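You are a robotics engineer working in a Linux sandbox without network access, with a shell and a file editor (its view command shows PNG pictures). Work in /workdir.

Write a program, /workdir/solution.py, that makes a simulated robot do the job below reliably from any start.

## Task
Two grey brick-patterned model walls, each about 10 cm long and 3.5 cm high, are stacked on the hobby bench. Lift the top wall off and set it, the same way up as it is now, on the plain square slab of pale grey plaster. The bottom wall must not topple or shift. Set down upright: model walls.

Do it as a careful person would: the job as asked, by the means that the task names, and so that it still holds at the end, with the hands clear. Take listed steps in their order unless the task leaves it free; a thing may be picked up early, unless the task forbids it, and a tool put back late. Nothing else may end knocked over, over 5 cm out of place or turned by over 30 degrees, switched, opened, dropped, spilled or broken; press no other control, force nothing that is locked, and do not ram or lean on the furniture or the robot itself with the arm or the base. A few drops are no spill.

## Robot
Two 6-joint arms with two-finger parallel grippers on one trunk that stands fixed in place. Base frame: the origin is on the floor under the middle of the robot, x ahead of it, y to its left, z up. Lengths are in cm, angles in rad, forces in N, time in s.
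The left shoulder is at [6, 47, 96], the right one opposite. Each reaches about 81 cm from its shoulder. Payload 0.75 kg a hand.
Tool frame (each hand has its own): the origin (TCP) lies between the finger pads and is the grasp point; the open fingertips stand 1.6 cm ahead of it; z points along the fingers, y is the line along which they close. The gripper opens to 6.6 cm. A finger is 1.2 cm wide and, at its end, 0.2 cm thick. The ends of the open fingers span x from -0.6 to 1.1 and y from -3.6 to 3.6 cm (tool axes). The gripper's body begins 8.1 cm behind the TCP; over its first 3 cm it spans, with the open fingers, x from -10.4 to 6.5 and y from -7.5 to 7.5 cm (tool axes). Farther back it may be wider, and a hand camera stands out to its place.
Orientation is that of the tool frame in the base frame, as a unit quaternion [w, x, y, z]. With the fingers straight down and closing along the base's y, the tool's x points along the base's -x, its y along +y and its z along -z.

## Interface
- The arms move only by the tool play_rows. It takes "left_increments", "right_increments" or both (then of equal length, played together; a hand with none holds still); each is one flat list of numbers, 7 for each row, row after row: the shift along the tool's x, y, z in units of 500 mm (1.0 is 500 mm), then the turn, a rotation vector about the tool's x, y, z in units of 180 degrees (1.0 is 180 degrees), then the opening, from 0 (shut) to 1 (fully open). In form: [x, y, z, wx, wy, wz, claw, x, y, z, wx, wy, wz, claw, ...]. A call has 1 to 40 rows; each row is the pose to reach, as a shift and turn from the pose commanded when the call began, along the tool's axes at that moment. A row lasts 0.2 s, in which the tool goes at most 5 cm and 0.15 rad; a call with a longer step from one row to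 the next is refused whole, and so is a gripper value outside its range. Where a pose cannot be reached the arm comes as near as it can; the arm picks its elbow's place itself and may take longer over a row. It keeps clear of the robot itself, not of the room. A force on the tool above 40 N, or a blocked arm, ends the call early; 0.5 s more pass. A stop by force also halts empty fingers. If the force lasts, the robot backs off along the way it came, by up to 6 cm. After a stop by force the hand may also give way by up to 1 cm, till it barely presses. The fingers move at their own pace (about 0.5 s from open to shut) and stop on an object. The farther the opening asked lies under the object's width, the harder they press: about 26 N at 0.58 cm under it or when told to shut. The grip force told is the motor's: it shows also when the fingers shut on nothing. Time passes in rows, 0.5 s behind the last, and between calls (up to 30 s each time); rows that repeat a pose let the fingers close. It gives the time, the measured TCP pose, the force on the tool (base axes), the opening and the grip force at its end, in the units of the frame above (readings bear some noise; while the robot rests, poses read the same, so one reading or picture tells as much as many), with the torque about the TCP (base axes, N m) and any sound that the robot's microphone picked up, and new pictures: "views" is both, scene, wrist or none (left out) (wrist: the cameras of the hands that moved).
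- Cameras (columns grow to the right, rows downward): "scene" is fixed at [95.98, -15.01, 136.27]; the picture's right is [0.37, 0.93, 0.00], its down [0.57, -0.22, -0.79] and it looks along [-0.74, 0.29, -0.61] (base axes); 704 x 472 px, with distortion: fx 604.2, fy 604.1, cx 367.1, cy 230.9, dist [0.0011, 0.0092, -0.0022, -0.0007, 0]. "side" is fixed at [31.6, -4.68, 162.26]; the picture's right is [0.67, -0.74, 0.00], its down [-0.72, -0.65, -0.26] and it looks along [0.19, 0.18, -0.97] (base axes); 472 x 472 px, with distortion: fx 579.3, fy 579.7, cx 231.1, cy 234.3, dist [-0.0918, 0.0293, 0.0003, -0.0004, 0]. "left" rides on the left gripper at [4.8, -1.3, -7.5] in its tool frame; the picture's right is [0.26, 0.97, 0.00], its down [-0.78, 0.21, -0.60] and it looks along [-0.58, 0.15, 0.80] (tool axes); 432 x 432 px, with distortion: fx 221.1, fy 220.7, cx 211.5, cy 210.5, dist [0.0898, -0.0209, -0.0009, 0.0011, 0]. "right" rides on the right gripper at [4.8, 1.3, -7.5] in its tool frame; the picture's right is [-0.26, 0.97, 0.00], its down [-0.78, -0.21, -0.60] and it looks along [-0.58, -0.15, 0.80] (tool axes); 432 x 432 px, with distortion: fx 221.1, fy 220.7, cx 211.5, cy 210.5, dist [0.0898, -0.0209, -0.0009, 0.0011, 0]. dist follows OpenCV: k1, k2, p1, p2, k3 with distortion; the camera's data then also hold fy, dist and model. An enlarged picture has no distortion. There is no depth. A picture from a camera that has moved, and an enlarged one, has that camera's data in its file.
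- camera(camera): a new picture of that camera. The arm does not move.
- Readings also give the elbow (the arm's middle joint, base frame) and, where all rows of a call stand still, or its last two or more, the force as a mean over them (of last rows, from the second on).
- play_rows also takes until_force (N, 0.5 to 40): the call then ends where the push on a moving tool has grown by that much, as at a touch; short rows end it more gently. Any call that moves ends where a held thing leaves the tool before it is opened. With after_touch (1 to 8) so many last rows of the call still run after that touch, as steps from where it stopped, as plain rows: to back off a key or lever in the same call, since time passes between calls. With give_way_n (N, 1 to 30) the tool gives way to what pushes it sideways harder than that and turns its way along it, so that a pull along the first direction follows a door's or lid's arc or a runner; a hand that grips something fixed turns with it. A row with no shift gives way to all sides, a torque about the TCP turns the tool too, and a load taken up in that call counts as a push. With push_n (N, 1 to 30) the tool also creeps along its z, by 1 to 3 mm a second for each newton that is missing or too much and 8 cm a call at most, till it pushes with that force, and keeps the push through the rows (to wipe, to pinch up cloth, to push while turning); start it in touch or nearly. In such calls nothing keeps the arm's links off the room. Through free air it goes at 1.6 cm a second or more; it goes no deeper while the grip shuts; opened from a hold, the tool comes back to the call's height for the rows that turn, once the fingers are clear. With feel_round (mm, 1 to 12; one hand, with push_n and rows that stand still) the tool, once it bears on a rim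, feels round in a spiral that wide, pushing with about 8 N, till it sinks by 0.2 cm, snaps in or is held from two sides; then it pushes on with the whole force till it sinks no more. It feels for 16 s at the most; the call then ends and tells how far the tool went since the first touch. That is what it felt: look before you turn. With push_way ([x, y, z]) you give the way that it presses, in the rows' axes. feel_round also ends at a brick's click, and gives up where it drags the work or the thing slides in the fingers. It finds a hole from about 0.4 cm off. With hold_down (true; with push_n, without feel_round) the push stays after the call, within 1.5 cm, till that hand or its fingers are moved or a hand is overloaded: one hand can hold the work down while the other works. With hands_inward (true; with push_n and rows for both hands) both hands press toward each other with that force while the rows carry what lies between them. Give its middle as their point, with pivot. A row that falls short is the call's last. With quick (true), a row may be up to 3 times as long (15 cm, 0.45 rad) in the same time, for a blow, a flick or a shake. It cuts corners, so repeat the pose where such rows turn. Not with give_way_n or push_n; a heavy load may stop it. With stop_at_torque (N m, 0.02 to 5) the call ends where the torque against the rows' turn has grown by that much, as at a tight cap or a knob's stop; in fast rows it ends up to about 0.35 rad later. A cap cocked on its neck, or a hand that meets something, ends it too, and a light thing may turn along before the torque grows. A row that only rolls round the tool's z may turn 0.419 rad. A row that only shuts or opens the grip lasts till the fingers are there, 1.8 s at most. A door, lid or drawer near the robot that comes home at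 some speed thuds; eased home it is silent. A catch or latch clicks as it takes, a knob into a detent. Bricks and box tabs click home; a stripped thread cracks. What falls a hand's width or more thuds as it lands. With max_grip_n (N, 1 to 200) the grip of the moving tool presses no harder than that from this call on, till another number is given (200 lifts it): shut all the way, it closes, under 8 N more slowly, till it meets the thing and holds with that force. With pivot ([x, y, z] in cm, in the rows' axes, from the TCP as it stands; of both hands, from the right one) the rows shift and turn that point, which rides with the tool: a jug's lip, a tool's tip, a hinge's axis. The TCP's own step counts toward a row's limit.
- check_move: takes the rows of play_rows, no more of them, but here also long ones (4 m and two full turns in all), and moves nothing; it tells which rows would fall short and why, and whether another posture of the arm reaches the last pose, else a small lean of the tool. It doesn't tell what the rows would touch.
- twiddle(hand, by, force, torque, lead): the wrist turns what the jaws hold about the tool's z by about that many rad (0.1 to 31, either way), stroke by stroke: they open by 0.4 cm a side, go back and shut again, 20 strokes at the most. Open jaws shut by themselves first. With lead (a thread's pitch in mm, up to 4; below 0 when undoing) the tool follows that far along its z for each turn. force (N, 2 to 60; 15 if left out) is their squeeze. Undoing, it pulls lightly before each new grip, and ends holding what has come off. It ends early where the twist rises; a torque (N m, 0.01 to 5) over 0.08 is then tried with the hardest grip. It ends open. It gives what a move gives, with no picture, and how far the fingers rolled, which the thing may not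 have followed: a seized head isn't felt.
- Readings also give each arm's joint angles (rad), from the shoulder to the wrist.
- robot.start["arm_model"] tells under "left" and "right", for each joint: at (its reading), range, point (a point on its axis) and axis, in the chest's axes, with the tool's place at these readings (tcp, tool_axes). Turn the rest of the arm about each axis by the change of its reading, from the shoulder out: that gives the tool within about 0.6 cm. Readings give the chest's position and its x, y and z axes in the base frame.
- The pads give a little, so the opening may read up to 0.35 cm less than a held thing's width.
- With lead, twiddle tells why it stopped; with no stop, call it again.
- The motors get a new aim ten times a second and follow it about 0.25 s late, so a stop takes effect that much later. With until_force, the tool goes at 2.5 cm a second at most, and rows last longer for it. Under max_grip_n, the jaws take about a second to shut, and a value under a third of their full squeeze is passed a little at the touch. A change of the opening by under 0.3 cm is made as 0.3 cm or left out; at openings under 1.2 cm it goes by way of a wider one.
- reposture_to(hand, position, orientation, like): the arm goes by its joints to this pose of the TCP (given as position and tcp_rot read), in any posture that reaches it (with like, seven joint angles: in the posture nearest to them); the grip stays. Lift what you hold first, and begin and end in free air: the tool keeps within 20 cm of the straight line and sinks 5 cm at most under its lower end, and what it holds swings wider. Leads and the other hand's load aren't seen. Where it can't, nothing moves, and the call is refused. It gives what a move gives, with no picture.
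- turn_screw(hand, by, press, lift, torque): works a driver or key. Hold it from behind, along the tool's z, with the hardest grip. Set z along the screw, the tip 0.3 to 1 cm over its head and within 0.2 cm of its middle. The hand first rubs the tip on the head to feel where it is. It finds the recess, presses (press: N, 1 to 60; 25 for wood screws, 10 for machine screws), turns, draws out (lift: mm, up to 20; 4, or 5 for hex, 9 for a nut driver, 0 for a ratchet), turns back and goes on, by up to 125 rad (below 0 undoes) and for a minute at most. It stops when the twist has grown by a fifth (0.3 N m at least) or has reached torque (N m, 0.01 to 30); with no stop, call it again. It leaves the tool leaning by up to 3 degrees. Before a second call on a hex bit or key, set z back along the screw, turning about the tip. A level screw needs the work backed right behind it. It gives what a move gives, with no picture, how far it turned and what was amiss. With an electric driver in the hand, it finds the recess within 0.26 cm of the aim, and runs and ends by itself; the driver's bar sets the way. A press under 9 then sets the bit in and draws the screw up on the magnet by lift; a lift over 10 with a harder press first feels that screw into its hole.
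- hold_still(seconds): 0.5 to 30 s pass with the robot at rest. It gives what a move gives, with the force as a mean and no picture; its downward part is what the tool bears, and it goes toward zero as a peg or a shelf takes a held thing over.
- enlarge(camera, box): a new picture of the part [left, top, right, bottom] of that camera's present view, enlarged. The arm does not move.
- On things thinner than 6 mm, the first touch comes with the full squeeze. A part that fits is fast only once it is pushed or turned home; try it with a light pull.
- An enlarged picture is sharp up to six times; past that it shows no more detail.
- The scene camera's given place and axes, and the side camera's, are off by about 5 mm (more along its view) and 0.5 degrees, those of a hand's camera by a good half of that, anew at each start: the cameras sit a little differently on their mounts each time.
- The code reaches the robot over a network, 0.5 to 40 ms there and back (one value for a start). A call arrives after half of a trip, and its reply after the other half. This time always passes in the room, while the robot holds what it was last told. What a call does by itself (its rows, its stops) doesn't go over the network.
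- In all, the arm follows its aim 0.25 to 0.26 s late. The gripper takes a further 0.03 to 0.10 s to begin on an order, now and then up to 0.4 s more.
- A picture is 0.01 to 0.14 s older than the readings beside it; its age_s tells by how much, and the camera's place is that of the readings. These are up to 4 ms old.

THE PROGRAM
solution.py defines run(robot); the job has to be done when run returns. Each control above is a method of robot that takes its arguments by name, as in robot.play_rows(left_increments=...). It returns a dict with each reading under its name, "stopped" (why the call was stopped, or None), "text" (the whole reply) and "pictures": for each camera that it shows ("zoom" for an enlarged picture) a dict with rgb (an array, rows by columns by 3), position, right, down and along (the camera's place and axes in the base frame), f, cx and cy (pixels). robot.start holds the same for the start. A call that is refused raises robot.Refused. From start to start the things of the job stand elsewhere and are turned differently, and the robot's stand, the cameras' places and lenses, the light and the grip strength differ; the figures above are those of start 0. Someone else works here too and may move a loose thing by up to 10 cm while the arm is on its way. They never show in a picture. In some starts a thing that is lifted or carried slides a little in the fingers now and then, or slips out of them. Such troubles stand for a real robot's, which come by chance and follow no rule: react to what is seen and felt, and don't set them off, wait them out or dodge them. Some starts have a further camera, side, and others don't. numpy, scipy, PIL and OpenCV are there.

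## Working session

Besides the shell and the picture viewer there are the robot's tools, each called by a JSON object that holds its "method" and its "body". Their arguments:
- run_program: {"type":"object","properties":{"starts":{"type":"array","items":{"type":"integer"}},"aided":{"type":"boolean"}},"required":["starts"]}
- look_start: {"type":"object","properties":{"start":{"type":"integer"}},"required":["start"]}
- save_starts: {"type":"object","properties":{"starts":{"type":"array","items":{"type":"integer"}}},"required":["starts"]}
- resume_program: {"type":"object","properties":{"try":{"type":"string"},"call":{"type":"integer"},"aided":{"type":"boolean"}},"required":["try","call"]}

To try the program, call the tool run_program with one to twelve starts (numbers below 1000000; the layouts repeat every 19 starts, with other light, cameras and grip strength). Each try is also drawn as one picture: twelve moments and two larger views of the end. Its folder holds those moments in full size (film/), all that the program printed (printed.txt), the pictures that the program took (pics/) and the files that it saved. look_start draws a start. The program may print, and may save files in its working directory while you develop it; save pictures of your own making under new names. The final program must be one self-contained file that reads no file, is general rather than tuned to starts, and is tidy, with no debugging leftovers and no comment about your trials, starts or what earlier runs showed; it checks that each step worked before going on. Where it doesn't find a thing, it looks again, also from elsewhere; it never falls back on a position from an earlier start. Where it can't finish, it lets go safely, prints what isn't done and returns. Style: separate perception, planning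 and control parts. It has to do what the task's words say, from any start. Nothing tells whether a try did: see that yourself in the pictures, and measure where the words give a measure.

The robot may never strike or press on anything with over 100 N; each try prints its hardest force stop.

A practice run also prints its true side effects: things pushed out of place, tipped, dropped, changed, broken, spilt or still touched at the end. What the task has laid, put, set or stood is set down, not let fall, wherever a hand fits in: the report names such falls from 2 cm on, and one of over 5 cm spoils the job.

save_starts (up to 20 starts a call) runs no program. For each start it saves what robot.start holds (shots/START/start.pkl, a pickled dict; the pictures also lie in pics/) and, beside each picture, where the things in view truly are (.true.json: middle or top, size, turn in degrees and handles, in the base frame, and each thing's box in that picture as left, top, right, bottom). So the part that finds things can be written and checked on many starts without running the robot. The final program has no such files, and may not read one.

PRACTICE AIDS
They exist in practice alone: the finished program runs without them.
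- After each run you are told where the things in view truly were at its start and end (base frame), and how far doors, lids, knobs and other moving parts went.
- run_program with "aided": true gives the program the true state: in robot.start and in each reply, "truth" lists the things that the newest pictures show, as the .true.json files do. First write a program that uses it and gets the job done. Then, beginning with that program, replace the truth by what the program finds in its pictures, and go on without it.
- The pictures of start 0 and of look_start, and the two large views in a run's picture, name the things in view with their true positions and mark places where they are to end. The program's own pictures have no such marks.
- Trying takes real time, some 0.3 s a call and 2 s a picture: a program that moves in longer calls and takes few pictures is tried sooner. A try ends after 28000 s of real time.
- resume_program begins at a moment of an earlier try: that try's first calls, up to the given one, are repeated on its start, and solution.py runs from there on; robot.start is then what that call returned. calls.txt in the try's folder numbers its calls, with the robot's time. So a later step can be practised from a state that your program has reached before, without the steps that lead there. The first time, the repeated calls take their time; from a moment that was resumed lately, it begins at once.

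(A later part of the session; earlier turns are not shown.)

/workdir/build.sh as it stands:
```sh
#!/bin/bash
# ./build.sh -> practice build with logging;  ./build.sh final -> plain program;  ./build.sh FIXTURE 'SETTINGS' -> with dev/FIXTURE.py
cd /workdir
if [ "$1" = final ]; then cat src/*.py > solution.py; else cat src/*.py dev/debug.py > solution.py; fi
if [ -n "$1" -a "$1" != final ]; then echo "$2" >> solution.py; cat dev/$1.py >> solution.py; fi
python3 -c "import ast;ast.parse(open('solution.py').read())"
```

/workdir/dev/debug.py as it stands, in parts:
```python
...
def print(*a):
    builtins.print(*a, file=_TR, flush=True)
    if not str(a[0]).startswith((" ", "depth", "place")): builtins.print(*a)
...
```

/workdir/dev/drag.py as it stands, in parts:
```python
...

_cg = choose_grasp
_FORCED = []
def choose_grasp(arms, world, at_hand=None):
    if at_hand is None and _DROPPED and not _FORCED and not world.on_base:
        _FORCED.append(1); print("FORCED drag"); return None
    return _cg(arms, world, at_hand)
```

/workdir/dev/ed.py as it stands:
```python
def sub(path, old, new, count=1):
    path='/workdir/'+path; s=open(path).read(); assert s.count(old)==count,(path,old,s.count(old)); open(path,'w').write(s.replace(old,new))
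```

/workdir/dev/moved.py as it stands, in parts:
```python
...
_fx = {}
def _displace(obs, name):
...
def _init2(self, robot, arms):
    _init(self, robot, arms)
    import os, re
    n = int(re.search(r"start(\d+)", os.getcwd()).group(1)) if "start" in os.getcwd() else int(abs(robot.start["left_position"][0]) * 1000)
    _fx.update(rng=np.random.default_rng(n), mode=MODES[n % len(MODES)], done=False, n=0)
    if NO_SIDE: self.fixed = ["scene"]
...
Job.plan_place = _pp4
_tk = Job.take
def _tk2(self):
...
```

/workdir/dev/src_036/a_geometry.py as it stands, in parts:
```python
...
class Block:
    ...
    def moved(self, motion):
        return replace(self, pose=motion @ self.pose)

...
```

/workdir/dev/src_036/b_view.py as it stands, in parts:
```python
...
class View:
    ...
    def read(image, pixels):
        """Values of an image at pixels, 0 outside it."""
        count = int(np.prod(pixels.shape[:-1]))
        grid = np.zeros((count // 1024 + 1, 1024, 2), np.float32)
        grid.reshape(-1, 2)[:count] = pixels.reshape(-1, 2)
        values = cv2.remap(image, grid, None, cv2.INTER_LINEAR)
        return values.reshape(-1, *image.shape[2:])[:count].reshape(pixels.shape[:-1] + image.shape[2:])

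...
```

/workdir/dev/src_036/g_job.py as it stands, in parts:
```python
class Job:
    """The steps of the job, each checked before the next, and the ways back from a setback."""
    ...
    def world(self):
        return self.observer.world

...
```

```bash
cd /workdir && ls runs/037_start3/film runs/037_start3/pics | head -80; grep -n "DROP\|drag\|leg\|grip \|fallen" runs/037_start3/trace.txt | cut -c1-150
```

```text
runs/037_start3/film:
00_0s.png
01_9s.png
02_22s.png
03_34s.png
04_40s.png
05_59s.png
06_124s.png
07_146s.png
08_164s.png
09_182s.png
10_208s.png
11_217s.png

runs/037_start3/pics:
000_left.json
000_left.png
000_right.json
000_right.png
000_scene.json
000_scene.png
000_side.json
000_side.png
001_scene.json
001_scene.png
002_zoom.json
002_zoom.png
003_side.json
003_side.png
004_zoom.json
004_zoom.png
011_scene.json
011_scene.png
012_side.json
012_side.png
013_left.json
013_left.png
016_left.json
016_left.png
019_left.json
019_left.png
025_left.json
025_left.png
026_scene.json
026_scene.png
027_side.json
027_side.png
036_left.json
036_left.png
040_scene.json
040_scene.png
041_zoom.json
041_zoom.png
042_side.json
042_side.png
044_zoom.json
044_zoom.png
047_left.json
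047_left.png
059_left.json
059_left.png
061_scene.json
061_scene.png
062_side.json
062_side.png
063_left.json
063_left.png
065_left.json
065_left.png
070_left.json
070_left.png
078_left.json
078_left.png
093_left.json
093_left.png
094_scene.json
094_scene.png
095_side.json
095_side.png
097_left.json
49:  t=30.5 grip 3.2: width 3.19 force 0.1 at [58.1  12.53 86.05]
50:  t=31.8 grip 0.0: width 2.1 force 25.1 at [58.02 12.46 86.17]
58:  t=41.8 grip 6.6: width 6.61 force 0.0 at [56.19  6.73 88.98]
59:DROP at [57.59  4.83 87.91] heading -78 roll -36
61:  t=42.9 grip 6.6: width 6.61 force 0.2 at [56.21  6.72 89.05]
80:fallen 1.04 (array([53.12,  8.86, 81.8 ]), array([0., 0., 1.]))
86:fallen 0.91 (array([53.13,  8.82, 81.8 ]), array([-0.,  0.,  1.]))
89:FORCED drag
90:drag ('left', 'tilt 17', array([-1.06,  1.06,  0.  ])) from [53.12  8.86 81.8 ]
95:  t=125.8 grip 0.0: width 0.0 force 19.5 at [49.56 11.9  93.82]
101:  t=138.0 grip 6.6: width 6.58 force 0.1 at [52.61  9.47 91.65]
128:  t=160.7 grip 3.2: width 3.19 force 0.1 at [52.12 11.13 82.37]
129:  t=162.0 grip 0.0: width 2.1 force 25.6 at [52.2  11.15 82.43]
136:leg: left span 2.2 tilt 42 off 0.7 skew 0 | slid 2.0 cm 0 deg
137:  t=171.2 grip 3.0: width 2.97 force 0.0 at [52.23 11.01 84.68]
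138:  t=172.9 grip 6.6: width 6.58 force 0.0 at [52.23 10.99 84.69]
142:  t=177.9 grip 3.2: width 3.19 force 0.2 at [52.18 10.99 82.88]
143:  t=179.2 grip 0.0: width 2.1 force 25.0 at [52.14 11.07 82.79]
175:leg: left span 2.2 tilt 42 off 0.7 skew 0 | slid 0.2 cm 1 deg
176:  t=202.1 grip 3.0: width 3.0 force 0.1 at [55.97 -0.73 84.74]
177:  t=203.4 grip 6.6: width 6.61 force 0.0 at [55.91 -0.74 84.75]
```

View /workdir/runs/037_start3/film.png

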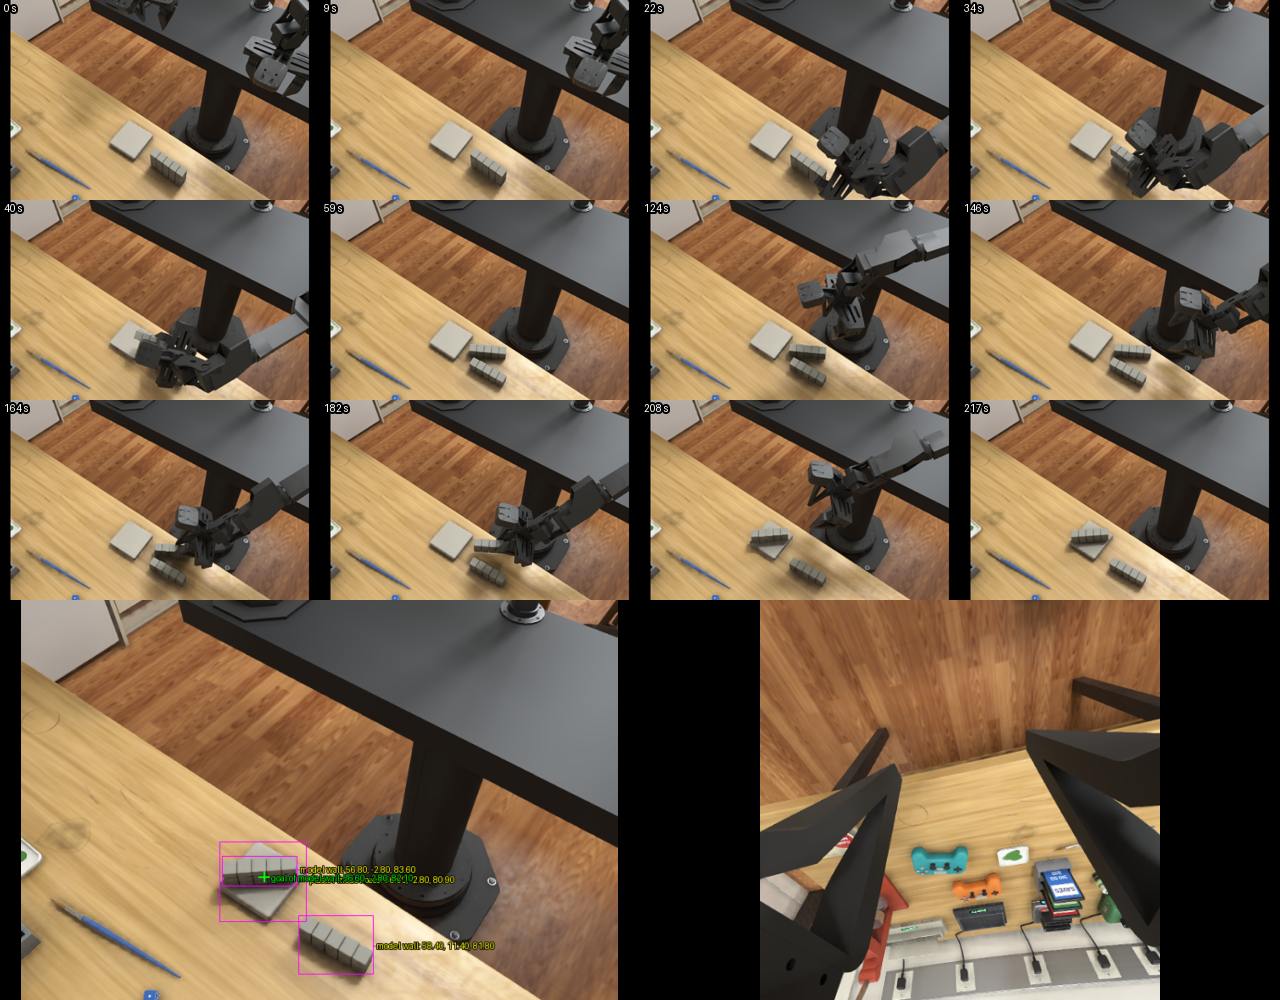

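```bash
cd /workdir && python3 - <<'EOF'
import cv2,numpy as np
ims=[cv2.imread(f'runs/037_start3/film/{n}.png') for n in ('01_9s','05_59s','07_146s','11_217s')]
h,w=ims[0].shape[:2];print(h,w)
box=lambda im:cv2.resize(im[int(.62*h):h,int(.36*w):int(.70*w)],None,fx=1.6,fy=1.6,interpolation=cv2.INTER_CUBIC)
d=cv2.absdiff(ims[1],ims[3])*3
cv2.imwrite('v.png',np.hstack([box(ims[0]),box(ims[1]),box(ims[3]),box(d)]))
EOF
```

```text
400 640
```

View /workdir/v.png

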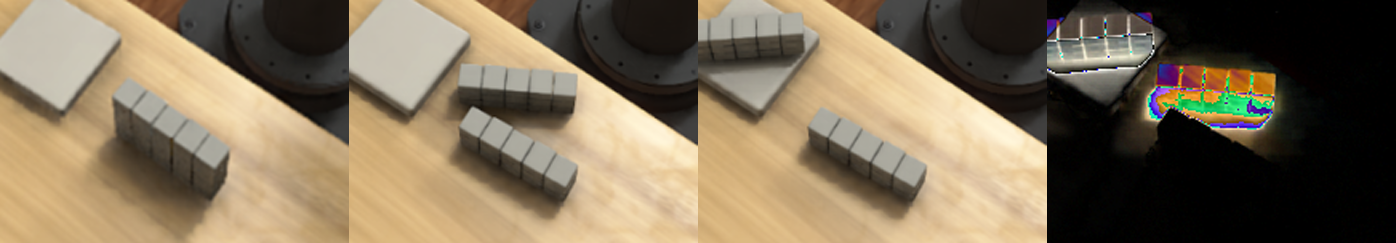

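```bash
cd /workdir && python3 - <<'EOF'
exec(open('/workdir/dev/ed.py').read())
s=open('dev/moved.py').read()
s=s[:s.index('_tk = Job.take')]+'''_cg = choose_grasp
def choose_grasp(arms, world, at_hand=None):
    if _fx["mode"] == "relay" and not world.stacked and not _fx["done"]:
        _fx["done"] = True; _displace(_fx["obs"], "wall")
    return _cg(arms, world, at_hand)
'''
s=s.replace('_fx.update(rng=','_fx.update(obs=self, rng=')
open('dev/moved.py','w').write(s)
EOF
./build.sh moved 'MODES=["stack","slab","late","relay","stack-blind","late-blind"]; NO_SIDE=True' && echo ok
```

```text
ok
```

{"method": "run_program", "body": {"starts": [1060,1061,1062,1063,1064,1065,1066,1067,1068,1069,1070,1071]}}

```text
start 1060: the program ran to its end; ended at 114 s after 60 calls; force stops 0; side effects: none; picture: runs/038_start1060/film.png
truly, at the start (base frame, cm): model wall middle [58.0, 12.8, 85.4], turned -90.0 degrees; plaster model base middle [55.4, 0.0, 80.9], turned 177.0 degrees; model wall middle [58.0, 12.8, 81.8], turned -90.0 degrees; dice tower middle [57.5, 89.5, 88.5], turned 0.0 degrees
truly, at the end (base frame, cm): model wall middle [55.7, 0.0, 83.6], turned -55.0 degrees; plaster model base middle [55.4, 0.0, 80.9], turned 177.0 degrees; model wall middle [58.0, 12.8, 81.8], turned -90.0 degrees; die middle [77.5, 12.0, 80.8], turned -90.0 degrees; golem figure middle [80.0, 20.0, 82.6], turned -90.0 degrees; robot figure middle [80.0, 26.5, 83.0], turned -90.0 degrees; die middle [78.5, 7.0, 80.8], turned -70.0 degrees; die middle [77.5, 2.0, 80.8], turned -50.0 degrees; print tray middle [80.0, 26.5, 80.6], turned -90.0 degrees; owl figure middle [80.0, 33.0, 82.9], turned -90.0 degrees
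FIXTURE stack believed [60.24 13.67] instead of [56.65 14.03] mode stack-blind cameras ['scene']
Setback: the wall is not where it should be.
leg: left span 2.2 tilt 42 off -0.0 skew 0 | slid 0.1 cm 1 deg
The top wall stands on the slab.

start 1061: the program ran to its end; ended at 133 s after 74 calls; force stops 0; side effects: none; picture: runs/038_start1061/film.png
truly, at the start (base frame, cm): model wall middle [63.1, 10.0, 85.4], turned -90.0 degrees; plaster model base middle [64.7, -19.4, 80.9], turned -159.0 degrees; model wall middle [63.1, 10.0, 81.8], turned -90.0 degrees; dice tower middle [57.5, 74.5, 88.5], turned 0.0 degrees; nickel middle [52.9, 93.5, 80.5], turned 111.0 degrees; quarter middle [56.5, 92.9, 80.5], turned 19.0 degrees; dime middle [54.3, 97.9, 80.5], turned 44.0 degrees; arcade token middle [58.1, 96.3, 80.5], turned -48.0 degrees; game cartridge middle [70.8, 80.0, 84.2], turned -90.0 degrees; coin dish middle [55.5, 98.5, 80.6], turned -90.0 degrees; quarter middle [52.7, 100.9, 80.5], turned -23.0 degrees; quarter middle [53.3, 104.3, 80.5], turned -90.0 degrees; art brush middle [75.0, -23.5, 80.5], turned -82.0 degrees; game cartridge middle [75.3, 80.0, 84.2], turned -90.0 degrees; cartridge rack middle [77.5, 80.0, 81.2], turned -90.0 degrees; game disc middle [78.2, 63.0, 86.5], turned -90.0 degrees
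truly, at the end (base frame, cm): model wall middle [64.9, -19.3, 83.6], turned -126.0 degrees; plaster model base middle [64.7, -19.4, 80.9], turned -159.0 degrees; model wall middle [63.1, 10.0, 81.8], turned -89.0 degrees
FIXTURE slab believed [ 65.7  -16.76] instead of [ 65.68 -21.05] mode late-blind cameras ['scene']
leg: left span 2.2 tilt 54 off 0.7 skew 6 | slid 0.1 cm 2 deg
leg: right span 2.2 tilt 45 off -0.0 skew -6 | slid 0.9 cm 3 deg
The top wall stands on the slab.

start 1062: the program ran to its end; ended at 139 s after 84 calls; force stops 0; side effects: none; picture: runs/038_start1062/film.png
truly, at the start (base frame, cm): model wall middle [58.0, 14.9, 85.4], turned -90.0 degrees; plaster model base middle [64.3, -12.9, 80.9], turned -18.0 degrees; model wall middle [58.0, 14.9, 81.8], turned -90.0 degrees
truly, at the end (base frame, cm): model wall middle [64.3, -12.8, 83.6], turned -135.0 degrees; plaster model base middle [64.3, -12.9, 80.9], turned -18.0 degrees; model wall middle [58.1, 14.9, 81.8], turned -90.0 degrees
FIXTURE stack believed [55.61 11.48] instead of [58.02 14.94] mode stack cameras ['scene']
moved ['stack']
Setback: the stack has been moved.
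leg: left span 2.2 tilt 42 off -0.0 skew 0 | slid 0.1 cm 1 deg
leg: right span 2.2 tilt 42 off -0.0 skew -15 | slid 0.1 cm 2 deg
The top wall stands on the slab.

start 1063: the program ran to its end; ended at 123 s after 80 calls; force stops 0; side effects: none; picture: runs/038_start1063/film.png
truly, at the start (base frame, cm): model wall middle [53.7, 10.0, 85.4], turned -90.0 degrees; plaster model base middle [60.4, -13.8, 80.9], turned -164.0 degrees; model wall middle [53.7, 10.0, 81.8], turned -90.0 degrees
truly, at the end (base frame, cm): model wall middle [60.3, -13.7, 83.6], turned -124.0 degrees; plaster model base middle [60.4, -13.8, 80.9], turned -164.0 degrees; model wall middle [53.7, 10.0, 81.8], turned -90.0 degrees
FIXTURE slab believed [ 65.62 -14.67] instead of [ 59.72 -12.85] mode slab cameras ['scene']
moved ['slab']
leg: left span 2.2 tilt 36 off -0.0 skew 0 | slid 0.1 cm 1 deg
leg: right span 2.2 tilt 42 off -0.0 skew -2 | slid 0.3 cm 1 deg
The top wall stands on the slab.

start 1064: the program ran to its end; ended at 67 s after 44 calls; force stops 0; side effects: none; picture: runs/038_start1064/film.png
truly, at the start (base frame, cm): model wall middle [54.7, 15.0, 85.4], turned -90.0 degrees; plaster model base middle [54.9, 0.8, 80.9], turned -88.0 degrees; model wall middle [54.7, 15.0, 81.8], turned -90.0 degrees; rechargeable battery middle [77.4, 34.5, 83.0], turned -90.0 degrees; rechargeable battery middle [77.4, 38.5, 83.0], turned -90.0 degrees; owl figure middle [80.0, 23.0, 82.9], turned -90.0 degrees; robot figure middle [80.0, 16.5, 83.0], turned -90.0 degrees; rechargeable battery middle [77.4, 42.5, 83.0], turned -90.0 degrees; print tray middle [80.0, 16.5, 80.6], turned -90.0 degrees; golem figure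 middle [80.0, 10.0, 82.6], turned -90.0 degrees
truly, at the end (base frame, cm): model wall middle [54.9, 0.7, 83.6], turned -33.0 degrees; plaster model base middle [54.9, 0.8, 80.9], turned -88.0 degrees; model wall middle [54.7, 15.0, 81.8], turned -90.0 degrees
FIXTURE slab believed [57.86  2.05] instead of [54.32  0.61] mode late cameras ['scene']
leg: left span 2.2 tilt 39 off -0.0 skew 0 | slid 0.1 cm 0 deg
The top wall stands on the slab.

start 1065: the program ran to its end; ended at 75 s after 49 calls; force stops 0; side effects: none; picture: runs/038_start1065/film.png
truly, at the start (base frame, cm): model wall middle [51.9, 5.0, 85.4], turned -90.0 degrees; plaster model base middle [62.9, -4.4, 80.9], turned 16.0 degrees; model wall middle [51.9, 5.0, 81.8], turned -90.0 degrees; art brush middle [75.0, -28.5, 80.5], turned -82.0 degrees; die middle [77.5, -18.0, 80.8], turned -50.0 degrees; rechargeable battery middle [77.4, 24.5, 83.0], turned -90.0 degrees; die middle [77.5, -8.0, 80.8], turned -90.0 degrees; die middle [78.5, -13.0, 80.8], turned -70.0 degrees; rechargeable battery middle [77.4, 28.5, 83.0], turned -90.0 degrees
truly, at the end (base frame, cm): model wall middle [63.0, -4.5, 83.6], turned -125.0 degrees; plaster model base middle [62.9, -4.4, 80.9], turned 16.0 degrees; model wall middle [51.9, 5.0, 81.8], turned -90.0 degrees
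leg: right span 2.2 tilt 51 off -0.0 skew 0 | slid 0.1 cm 1 deg
The top wall stands on the slab.

start 1066: the program ran to its end; ended at 102 s after 59 calls; force stops 0; side effects: none; picture: runs/038_start1066/film.png
truly, at the start (base frame, cm): model wall middle [61.7, 15.0, 85.4], turned -90.0 degrees; plaster model base middle [53.5, 0.2, 80.9], turned 146.0 degrees; model wall middle [61.7, 15.0, 81.8], turned -90.0 degrees
truly, at the end (base frame, cm): model wall middle [53.8, 0.1, 83.6], turned -67.0 degrees; plaster model base middle [53.5, 0.2, 80.9], turned 146.0 degrees; model wall middle [61.8, 15.0, 81.8], turned -90.0 degrees
FIXTURE stack believed [55.17 18.83] instead of [61.76 14.96] mode stack-blind cameras ['scene']
Setback: the wall has been moved.
leg: left span 2.2 tilt 51 off -0.0 skew 4 | slid 0.0 cm 3 deg
The top wall stands on the slab.

start 1067: the program ran to its end; ended at 101 s after 54 calls; force stops 0; side effects: none; picture: runs/038_start1067/film.png
truly, at the start (base frame, cm): model wall middle [58.0, 11.2, 85.4], turned -90.0 degrees; plaster model base middle [56.6, -2.8, 80.9], turned -87.0 degrees; model wall middle [58.0, 11.2, 81.8], turned -90.0 degrees
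truly, at the end (base frame, cm): model wall middle [56.6, -2.8, 83.6], turned -41.0 degrees; plaster model base middle [56.6, -2.8, 80.9], turned -87.0 degrees; model wall middle [58.0, 11.2, 81.8], turned -90.0 degrees
truly, parts that move: battery tester slider slides from 0 (shut) to 30 (open) mm: 0 at the start, 0 to 0 on the way, 0 at the end
FIXTURE slab believed [65.36 -8.19] instead of [56.85 -3.59] mode late-blind cameras ['scene']
Setback: the wall is not borne at the height that it should be.
leg: left span 2.2 tilt 42 off -0.0 skew 0 | slid 0.0 cm 1 deg
The top wall stands on the slab.

start 1068: the program ran to its end; ended at 164 s after 96 calls; force stops 0; side effects: none; picture: runs/038_start1068/film.png
truly, at the start (base frame, cm): model wall middle [58.0, 7.0, 85.4], turned -90.0 degrees; plaster model base middle [65.1, -11.2, 80.9], turned -128.0 degrees; model wall middle [58.0, 7.0, 81.8], turned -90.0 degrees; dice tower middle [57.5, 79.5, 88.5], turned 0.0 degrees
truly, at the end (base frame, cm): model wall middle [65.2, -11.2, 83.6], turned -150.0 degrees; plaster model base middle [65.1, -11.2, 80.9], turned -129.0 degrees; model wall middle [57.9, 7.0, 81.8], turned -90.0 degrees
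FIXTURE stack believed [60.78 -0.73] instead of [57.52  6.99] mode stack cameras ['scene']
moved ['stack']
Setback: the stack has been moved.
leg: left span 2.2 tilt 48 off -0.0 skew 0 | slid 0.2 cm 1 deg
leg: right span 2.2 tilt 39 off -0.0 skew -2 | slid 0.2 cm 1 deg
The top wall stands on the slab.

start 1069: the program ran to its end; ended at 71 s after 41 calls; force stops 0; side effects: none; picture: runs/038_start1069/film.png
truly, at the start (base frame, cm): model wall middle [67.2, 15.0, 85.4], turned -90.0 degrees; plaster model base middle [58.6, -2.8, 80.9], turned 174.0 degrees; model wall middle [67.2, 15.0, 81.8], turned -90.0 degrees; dice tower middle [57.5, 79.5, 88.5], turned 0.0 degrees; nickel middle [52.9, 98.5, 80.5], turned 111.0 degrees; quarter middle [56.5, 97.9, 80.5], turned 19.0 degrees; dime middle [54.3, 102.9, 80.5], turned 44.0 degrees
truly, at the end (base frame, cm): model wall middle [58.9, -2.4, 83.6], turned -62.0 degrees; plaster model base middle [58.6, -2.8, 80.9], turned 174.0 degrees; model wall middle [67.2, 15.0, 81.8], turned -90.0 degrees
FIXTURE slab believed [56.99  5.76] instead of [56.91 -3.02] mode slab cameras ['scene']
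moved ['slab']
leg: left span 2.2 tilt 60 off 0.7 skew 15 | slid 0.2 cm 3 deg
The top wall stands on the slab.

start 1070: the program ran to its end; ended at 121 s after 72 calls; force stops 0; side effects: none; picture: runs/038_start1070/film.png
truly, at the start (base frame, cm): model wall middle [53.9, 15.0, 85.4], turned -90.0 degrees; plaster model base middle [55.9, -15.6, 80.9], turned 87.0 degrees; model wall middle [53.9, 15.0, 81.8], turned -90.0 degrees; dice tower middle [57.5, 79.5, 88.5], turned 0.0 degrees
truly, at the end (base frame, cm): model wall middle [56.3, -15.6, 83.6], turned -111.0 degrees; plaster model base middle [55.9, -15.6, 80.9], turned 87.0 degrees; model wall middle [53.9, 15.0, 81.8], turned -90.0 degrees
truly, parts that move: orange gamepad left thumb stick turns from 0 (shut) to 20 (open) degrees: -0 at the start, -0 to -0 on the way, -0 at the end
FIXTURE slab believed [56.94 -6.83] instead of [ 55.31 -16.53] mode late cameras ['scene']
moved ['slab']
leg: left span 2.2 tilt 36 off -0.0 skew 0 | slid 0.1 cm 1 deg
leg: right span 2.2 tilt 45 off -0.0 skew -15 | slid 0.2 cm 1 deg
The top wall stands on the slab.

start 1071: the program ran to its end; ended at 122 s after 77 calls; force stops 0; side effects: none; picture: runs/038_start1071/film.png
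truly, at the start (base frame, cm): model wall middle [58.0, 5.0, 85.4], turned -90.0 degrees; plaster model base middle [63.1, -8.8, 80.9], turned -94.0 degrees; model wall middle [58.0, 5.0, 81.8], turned -90.0 degrees
truly, at the end (base frame, cm): model wall middle [63.3, -8.9, 83.6], turned -137.0 degrees; plaster model base middle [63.1, -8.8, 80.9], turned -94.0 degrees; model wall middle [58.0, 5.0, 81.8], turned -90.0 degrees
truly, parts that move: resin curing box door turns from 0 (shut) to 120 (open) degrees: 0 at the start, 0 to 0 on the way, 0 at the end; resin curing box start button slides from 0 (shut) to 3 (open) mm: -0 at the start, -0 to -0 on the way, -0 at the end
leg: left span 2.2 tilt 48 off 0.7 skew 2 | slid 0.2 cm 2 deg
FIXTURE wall believed [52.59  3.02] instead of [52.09 -6.08] mode relay cameras ['scene']
Setback: the wall has been moved.
leg: right span 2.2 tilt 42 off -0.0 skew -12 | slid 0.1 cm 2 deg
The top wall stands on the slab.
```

```bash
cd /workdir && ./build.sh final && wc -l solution.py && grep -n "^# ===\|print(\|open(\|pickle\|truth\|import " solution.py && awk 'length>120' solution.py | wc -l && grep -n "#" solution.py | grep -v "# ---\|# ===" && sed -n '/^class Job/,$p' solution.py | head -120
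```

```text
1871 solution.py
10:from dataclasses import dataclass, field, replace
11:from functools import cached_property
12:from itertools import product
14:import cv2
15:import numpy as np
16:from scipy.spatial.transform import Rotation
37:# ================================================================== geometry
297:# ================================================================ perception
1090:# ================================================================== planning
1401:# =================================================================== control
1647:                print(f"Setback: {trouble}.")
1850:            print("The bottom wall can't be seen standing in its place.")
1851:        print("The top wall stands on the slab.")
1857:        print(f"Not done: {undone}, since {reason}.")
1863:                print(f"Not done: {step.__name__.replace('_', ' ')}, since {trouble}.")
0
446:# The edge of a finger as the hand camera sees it: tool x, distance outward from the pad, tool z.
1099:# Points on the hand, in the tool frame: the open fingers, and the front of the gripper's body.
class Job:
    """The steps of the job, each checked before the next, and the ways back from a setback."""
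    MOST_SETBACKS, MOST_STEPS = 10, 14
    FAR, NEAR = [(10.0, 8.0), (8.0, 10.0), (12.0, 7.0)], (3.0, 3.5)
    HOVER, TOUCH_LAG, PRESS, LONG_SLIDE = 2.5, 0.45, 0.9, 1.2

    def __init__(self, robot):
        self.arms = [Arm(robot, side) for side in ("left", "right")]
        self.observer = Observer(robot, self.arms)

    @property
    def world(self):
        return self.observer.world

    @property
    def partner(self):
        return self.arms[self.arm is self.arms[0]]

    @property
    def placed(self):
        """Whether the wall has been seen standing on the slab, free of the fingers."""
        world = self.world
        return world is not None and self.arm.held is None and "wall" not in world.missing and world.wall_on_slab

    def do(self):
        self.observer.survey(self.outlooks())
        for setbacks in range(self.MOST_SETBACKS + 1):
            try:
                if setbacks:
                    self.recover()
                self.move_wall(self.FAR[setbacks % len(self.FAR)])
                return self.finish()
            except Setback as trouble:
                print(f"Setback: {trouble}.")
        raise Unfinished("there were too many setbacks")

    def move_wall(self, first_look):
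        """Take whichever step is next, till the wall stands on the slab."""
        for _ in range(self.MOST_STEPS):
            if self.placed:
                return
            if self.arm.held is not None:
                self.deliver()
            elif grasp := choose_grasp(self.arms, self.world):
                self.take(grasp, first_look)
            else:
                self.drag_clear()
        raise Unfinished("the arms find no way to bring it there")

    def outlooks(self):
        """Views of the bench from afar, each from elsewhere or with the arms out of the way."""
        yield from self.observer.fixed_views()
        for arm in self.arms:
            arm.park()
        yield from self.observer.fixed_views()
        for arm in self.arms:
            arm.travel(lookout(arm.chain, WORK_MIDDLE - 8.0 * arm.chain.sign * LEFT, 32.0))
            yield arm.side, arm.view()
            arm.park()

    # -------------------------------------------------------------- taking

    def take(self, grasp, first_look):
        """Approach in stages, with a look at each, grip the wall and lift it.
        `first_look` is how far back and how far up the hand stops first."""
        world = self.world
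        arm = self.arm = grasp.arm
        self.partner.park()
        arm.travel(stand_off(grasp.tool(world.wall.pose), *first_look))
        if "stack" in self.observer.notice_moves():
            raise Setback("the stack has been moved")
        self.look_at_wall()
        arm.glide(stand_off(self.plan_grasp(arm).tool(world.wall.pose), *self.NEAR), pace=1.2)
        self.look_at_wall()
        grasp = self.plan_grasp(arm)
        arm.settle(stand_off(grasp.tool(world.wall.pose), *self.NEAR), within=0.4)
        arm.settle(grasp.tool(world.wall.pose), within=0.2)
        self.look_at_wall(close=True)
        self.lift(grasp)

    def plan_grasp(self, arm):
        grasp = choose_grasp(self.arms, self.world, arm)
        if grasp is None or grasp.arm is not arm:
            raise Setback("the wall is out of this arm's reach")
        return grasp

    def drag_clear(self):
        """Press on a fallen wall with the shut fingertips, slide it to where it can be gripped, and find it there."""
        world = self.world
        drag = None if world.on_base else choose_drag(self.arms, world)
        if drag is None:
            raise Unfinished("no arm can take the wall where it is")
        arm, tool, shift = drag
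        self.arm, before = arm, world.wall.pose
        self.partner.park()
        arm.travel(stand_off(tool, 5.0, 9.0))
        self.look_at_wall()
        tool = tool.shifted(world.wall.pose.origin - before.origin)
        arm.grip(0.0)
        arm.settle(tool.shifted(2.0 * UP), within=0.3)
        world.missing.add("wall")
        arm.glide(tool.shifted(-self.PRESS * UP), pace=0.5, learn=False)
        arm.glide(tool.shifted(shift - self.PRESS * UP), pace=0.4, learn=False)
        world.wall = world.wall.moved(STILL.shifted(shift))
        arm.glide(tool.shifted(shift + 6.0 * UP))
        self.recover()

    def look_at_wall(self, close=False):
        if self.observer.sight_wall(self.arm, close) > (1.0 if close else 2.5):
            raise Setback("the wall has been moved")

    def lift(self, grasp):
        """Grip the wall and lift it.  If it slides far down in the fingers, put it back and take a fresh hold."""
        arm, world = self.arm, self.world
        tool, wall = grasp.tool(world.wall.pose), grasp.squared(world.wall.pose)
        for tries_left in (2, 1, 0):
            arm.settle(tool)
            arm.grip(grasp.loose_opening)
            arm.grip(0.0)
```

{"method": "run_program", "body": {"starts": [2000,2001,2002,2003,2004,2005,2006,2007,2008,2009,2010,2011]}}

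```text
start 2000: the program ran to its end; ended at 70 s after 49 calls; force stops 0; side effects: none; picture: runs/039_start2000/film.png
truly, at the start (base frame, cm): model wall middle [67.2, 15.0, 85.4], turned -90.0 degrees; plaster model base middle [58.6, -2.8, 80.9], turned 174.0 degrees; model wall middle [67.2, 15.0, 81.8], turned -90.0 degrees; rechargeable battery middle [77.4, 34.5, 83.0], turned -90.0 degrees; rechargeable battery middle [77.4, 38.5, 83.0], turned -90.0 degrees; rechargeable battery middle [77.4, 42.5, 83.0], turned -90.0 degrees; owl figure middle [80.0, 23.0, 82.9], turned -90.0 degrees; rechargeable battery middle [77.4, 46.5, 83.0], turned -90.0 degrees; robot figure middle [80.0, 16.5, 83.0], turned -90.0 degrees; battery rack middle [79.5, 40.5, 80.9], turned -90.0 degrees; alkaline battery middle [81.6, 38.5, 83.0], turned -90.0 degrees; print tray middle [80.0, 16.5, 80.6], turned -90.0 degrees; alkaline battery middle [81.6, 42.5, 83.0], turned -90.0 degrees
truly, at the end (base frame, cm): model wall middle [58.9, -2.6, 83.6], turned -62.0 degrees; plaster model base middle [58.6, -2.8, 80.9], turned 174.0 degrees; model wall middle [67.1, 15.0, 81.8], turned -87.0 degrees
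The top wall stands on the slab.

start 2001: the program ran to its end; ended at 125 s after 83 calls; force stops 0; side effects: none; picture: runs/039_start2001/film.png
truly, at the start (base frame, cm): model wall middle [53.9, 15.0, 85.4], turned -90.0 degrees; plaster model base middle [55.9, -15.6, 80.9], turned 87.0 degrees; model wall middle [53.9, 15.0, 81.8], turned -90.0 degrees
truly, at the end (base frame, cm): model wall middle [56.1, -15.5, 83.6], turned -113.0 degrees; plaster model base middle [55.9, -15.6, 80.9], turned 87.0 degrees; model wall middle [53.8, 15.0, 81.8], turned -90.0 degrees
The top wall stands on the slab.

start 2002: the program ran to its end; ended at 125 s after 82 calls; force stops 0; side effects: none; picture: runs/039_start2002/film.png
truly, at the start (base frame, cm): model wall middle [58.0, 5.0, 85.4], turned -90.0 degrees; plaster model base middle [63.1, -8.8, 80.9], turned -94.0 degrees; model wall middle [58.0, 5.0, 81.8], turned -90.0 degrees
truly, at the end (base frame, cm): model wall middle [63.3, -8.8, 83.6], turned -137.0 degrees; plaster model base middle [63.1, -8.8, 80.9], turned -94.0 degrees; model wall middle [58.0, 5.0, 81.8], turned -90.0 degrees
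The top wall stands on the slab.

start 2003: the program ran to its end; ended at 126 s after 80 calls; force stops 0; side effects: none; picture: runs/039_start2003/film.png
truly, at the start (base frame, cm): model wall middle [58.0, 16.1, 85.4], turned -90.0 degrees; plaster model base middle [65.9, -8.0, 80.9], turned 100.0 degrees; model wall middle [58.0, 16.1, 81.8], turned -90.0 degrees; dice tower middle [57.5, 69.5, 88.5], turned 0.0 degrees; nickel middle [52.9, 88.5, 80.5], turned 111.0 degrees; quarter middle [56.5, 87.9, 80.5], turned 19.0 degrees; dime middle [54.3, 92.9, 80.5], turned 44.0 degrees; quarter middle [52.7, 95.9, 80.5], turned -23.0 degrees; coin dish middle [55.5, 93.5, 80.6], turned -90.0 degrees; arcade token middle [58.1, 91.3, 80.5], turned -48.0 degrees; arcade token middle [56.9, 95.1, 80.5], turned -115.0 degrees; quarter middle [53.3, 99.3, 80.5], turned -90.0 degrees
truly, at the end (base frame, cm): model wall middle [66.0, -7.9, 83.6], turned -141.0 degrees; plaster model base middle [65.9, -8.0, 80.9], turned 100.0 degrees; model wall middle [58.0, 16.1, 81.8], turned -90.0 degrees; dice tower middle [57.5, 69.5, 88.5], turned 0.0 degrees
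The top wall stands on the slab.

start 2004: the program ran to its end; ended at 117 s after 81 calls; force stops 0; side effects: none; picture: runs/039_start2004/film.png
truly, at the start (base frame, cm): model wall middle [63.0, 14.8, 85.4], turned -90.0 degrees; plaster model base middle [60.6, -15.4, 80.9], turned 33.0 degrees; model wall middle [63.0, 14.8, 81.8], turned -90.0 degrees; dice tower middle [62.5, 74.5, 88.5], turned 0.0 degrees; nickel middle [57.9, 93.5, 80.5], turned 111.0 degrees; quarter middle [61.5, 92.9, 80.5], turned 19.0 degrees
truly, at the end (base frame, cm): model wall middle [60.8, -15.6, 83.6], turned -121.0 degrees; plaster model base middle [60.6, -15.4, 80.9], turned 33.0 degrees; model wall middle [63.1, 14.8, 81.8], turned -90.0 degrees
The top wall stands on the slab.

start 2005: the program ran to its end; ended at 121 s after 81 calls; force stops 0; side effects: none; picture: runs/039_start2005/film.png
truly, at the start (base frame, cm): model wall middle [58.0, 12.7, 85.4], turned -90.0 degrees; plaster model base middle [58.1, -12.4, 80.9], turned -3.0 degrees; model wall middle [58.0, 12.7, 81.8], turned -90.0 degrees; dice tower middle [57.5, 89.5, 88.5], turned 0.0 degrees
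truly, at the end (base frame, cm): model wall middle [58.2, -12.0, 83.6], turned -117.0 degrees; plaster model base middle [58.1, -12.4, 80.9], turned -3.0 degrees; model wall middle [58.0, 12.7, 81.8], turned -90.0 degrees; badge middle [58.5, -68.7, 80.7], turned -90.0 degrees
The top wall stands on the slab.

start 2006: the program ran to its end; ended at 69 s after 45 calls; force stops 0; side effects: none; picture: runs/039_start2006/film.png
truly, at the start (base frame, cm): model wall middle [58.0, 23.7, 85.4], turned -90.0 degrees; plaster model base middle [59.8, 1.5, 80.9], turned 155.0 degrees; model wall middle [58.0, 23.7, 81.8], turned -90.0 degrees; rechargeable battery middle [77.4, 37.5, 83.0], turned -90.0 degrees; rechargeable battery middle [77.4, 41.5, 83.0], turned -90.0 degrees; rechargeable battery middle [77.4, 33.5, 83.0], turned -90.0 degrees; rechargeable battery middle [77.4, 29.5, 83.0], turned -90.0 degrees; battery rack middle [79.5, 35.5, 80.9], turned -90.0 degrees; alkaline battery middle [81.6, 37.5, 83.0], turned -90.0 degrees; alkaline battery middle [81.6, 41.5, 83.0], turned -90.0 degrees; alkaline battery middle [81.6, 33.5, 83.0], turned -90.0 degrees; bench sponge middle [80.0, 49.5, 81.6]; game disc middle [78.2, 63.0, 86.5], turned -90.0 degrees
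truly, at the end (base frame, cm): model wall middle [60.2, 1.6, 83.6], turned -40.0 degrees; plaster model base middle [59.8, 1.5, 80.9], turned 155.0 degrees; model wall middle [57.9, 23.7, 81.8], turned -90.0 degrees
The top wall stands on the slab.

start 2007: the program ran to its end; ended at 69 s after 45 calls; force stops 0; side effects: none; picture: runs/039_start2007/film.png
truly, at the start (base frame, cm): model wall middle [58.0, 3.4, 85.4], turned -90.0 degrees; plaster model base middle [64.2, -19.3, 80.9], turned 21.0 degrees; model wall middle [58.0, 3.4, 81.8], turned -90.0 degrees; dice tower middle [57.5, 79.5, 88.5], turned 0.0 degrees; nickel middle [52.9, 98.5, 80.5], turned 111.0 degrees; quarter middle [56.5, 97.9, 80.5], turned 19.0 degrees; game cartridge middle [70.8, 85.0, 84.2], turned -90.0 degrees; art brush middle [75.0, -18.5, 80.5], turned -82.0 degrees; arcade token middle [58.1, 101.3, 80.5], turned -48.0 degrees; coin dish middle [55.5, 103.5, 80.6], turned -90.0 degrees; game disc middle [78.2, 68.0, 86.5], turned -90.0 degrees; die middle [77.5, -8.0, 80.8], turned -50.0 degrees; game cartridge middle [75.3, 85.0, 84.2], turned -90.0 degrees
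truly, at the end (base frame, cm): model wall middle [64.3, -19.2, 83.6], turned -129.0 degrees; plaster model base middle [64.2, -19.3, 80.9], turned 21.0 degrees; model wall middle [58.0, 3.4, 81.8], turned -92.0 degrees
truly, parts that move: orange gamepad left thumb stick turns from 0 (shut) to 20 (open) degrees: -0 at the start, -0 to -0 on the way, -0 at the end
The top wall stands on the slab.

start 2008: the program ran to its end; ended at 124 s after 83 calls; force stops 0; side effects: none; picture: runs/039_start2008/film.png
truly, at the start (base frame, cm): model wall middle [58.0, 5.0, 85.4], turned -90.0 degrees; plaster model base middle [60.7, -20.2, 80.9], turned 114.0 degrees; model wall middle [58.0, 5.0, 81.8], turned -90.0 degrees
truly, at the end (base frame, cm): model wall middle [60.9, -20.2, 83.6], turned -121.0 degrees; plaster model base middle [60.7, -20.2, 80.9], turned 114.0 degrees; model wall middle [58.0, 5.0, 81.8], turned -90.0 degrees
truly, parts that move: teal gamepad left thumb stick turns from 0 (shut) to 20 (open) degrees: -0 at the start, -0 to -0 on the way, -0 at the end; teal gamepad battery button slides from 0 (shut) to 2 (open) mm: -0 at the start, -0 to -0 on the way, -0 at the end; teal gamepad right thumb stick turns from 0 (shut) to 20 (open) degrees: -0 at the start, -0 to -0 on the way, -0 at the end; teal gamepad button one slides from 0 (shut) to 2 (open) mm: -0 at the start, -0 to -0 on the way, -0 at the end; teal gamepad button three slides from 0 (shut) to 2 (open) mm: -0 at the start, -0 to -0 on the way, -0 at the end; teal gamepad button two slides from 0 (shut) to 2 (open) mm: -0 at the start, -0 to -0 on the way, -0 at the end; teal gamepad button four slides from 0 (shut) to 2 (open) mm: -0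 at the start, -0 to -0 on the way, -0 at the end
The top wall stands on the slab.

start 2009: the program ran to its end; ended at 121 s after 86 calls; force stops 0; side effects: none; picture: runs/039_start2009/film.png
truly, at the start (base frame, cm): model wall middle [53.9, 10.0, 85.4], turned -90.0 degrees; plaster model base middle [58.6, -10.6, 80.9], turned -23.0 degrees; model wall middle [53.9, 10.0, 81.8], turned -90.0 degrees
truly, at the end (base frame, cm): model wall middle [58.8, -10.5, 83.6], turned -126.0 degrees; plaster model base middle [58.6, -10.6, 80.9], turned -23.0 degrees; model wall middle [53.9, 10.0, 81.8], turned -90.0 degrees
The top wall stands on the slab.

start 2010: the program ran to its end; ended at 63 s after 45 calls; force stops 0; side effects: none; picture: runs/039_start2010/film.png
truly, at the start (base frame, cm): model wall middle [58.0, 12.8, 85.4], turned -90.0 degrees; plaster model base middle [55.4, 0.0, 80.9], turned 177.0 degrees; model wall middle [58.0, 12.8, 81.8], turned -90.0 degrees
truly, at the end (base frame, cm): model wall middle [55.3, -0.2, 83.6], turned -51.0 degrees; plaster model base middle [55.4, 0.0, 80.9], turned 177.0 degrees; model wall middle [58.0, 12.8, 81.8], turned -90.0 degrees
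The top wall stands on the slab.

start 2011: the program ran to its end; ended at 133 s after 86 calls; force stops 0; side effects: none; picture: runs/039_start2011/film.png
truly, at the start (base frame, cm): model wall middle [63.1, 10.0, 85.4], turned -90.0 degrees; plaster model base middle [64.7, -19.4, 80.9], turned -159.0 degrees; model wall middle [63.1, 10.0, 81.8], turned -90.0 degrees; dice tower middle [57.5, 74.5, 88.5], turned 0.0 degrees; nickel middle [52.9, 93.5, 80.5], turned 111.0 degrees; dime middle [54.3, 97.9, 80.5], turned 44.0 degrees; coin dish middle [55.5, 98.5, 80.6], turned -90.0 degrees; game cartridge middle [70.8, 80.0, 84.2], turned -90.0 degrees; arcade token middle [56.9, 100.1, 80.5], turned -115.0 degrees; game cartridge middle [75.3, 80.0, 84.2], turned -90.0 degrees; arcade token middle [57.5, 103.5, 80.5], turned 178.0 degrees
truly, at the end (base frame, cm): model wall middle [64.7, -19.3, 83.6], turned -128.0 degrees; plaster model base middle [64.7, -19.4, 80.9], turned -159.0 degrees; model wall middle [63.1, 10.0, 81.8], turned -90.0 degrees
truly, parts that move: teal gamepad left thumb stick turns from 0 (shut) to 20 (open) degrees: -0 at the start, -0 to -0 on the way, -0 at the end
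The top wall stands on the slab.
```

```bash
cd /workdir && cp solution.py dev/final_039.py; cat dev/watch.py; python3 - <<'EOF'
import glob,re
for f in sorted(glob.glob('/workdir/runs/039_start2000/*')): print(f)
EOF
```

```text
# ---- fixture: true poses after each step of the first lift
_ON = [True]
def _show(arm, what):
    if _ON[0]:
        arm.robot.camera(camera="scene"); t = _T[0]
        builtins.print(what, "F", arm.reading[arm.side + "_wrist_force"], "w", arm.width, [(x["centre"], x["yaw"], x.get("tilt")) for x in t if "wall" in x["name"]])
_g3, _gl3, _lift3 = Arm.grip, Arm.glide, Job.lift
_IN = [False]
def _g4(self, o):
    if _IN[0] and o > 0: _show(self, "before")
    _g3(self, o)
    if _IN[0]: _show(self, "grip %.1f" % o)
def _lift4(self, grasp):
    _IN[0] = True; print("grasp", grasp); _lift3(self, grasp); _show(self.arm, "lifted"); _IN[0] = False
    raise SystemExit if False else _Stop()
class _Stop(Exception): pass
Arm.grip, Job.lift = _g4, _lift4
_run5 = run
def run(robot):
    try: _run5(robot)
    except _Stop: pass
/workdir/runs/039_start2000/calls.txt
/workdir/runs/039_start2000/film
/workdir/runs/039_start2000/film.png
/workdir/runs/039_start2000/pics
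/workdir/runs/039_start2000/printed.txt
/workdir/runs/039_start2000/solution.py
```

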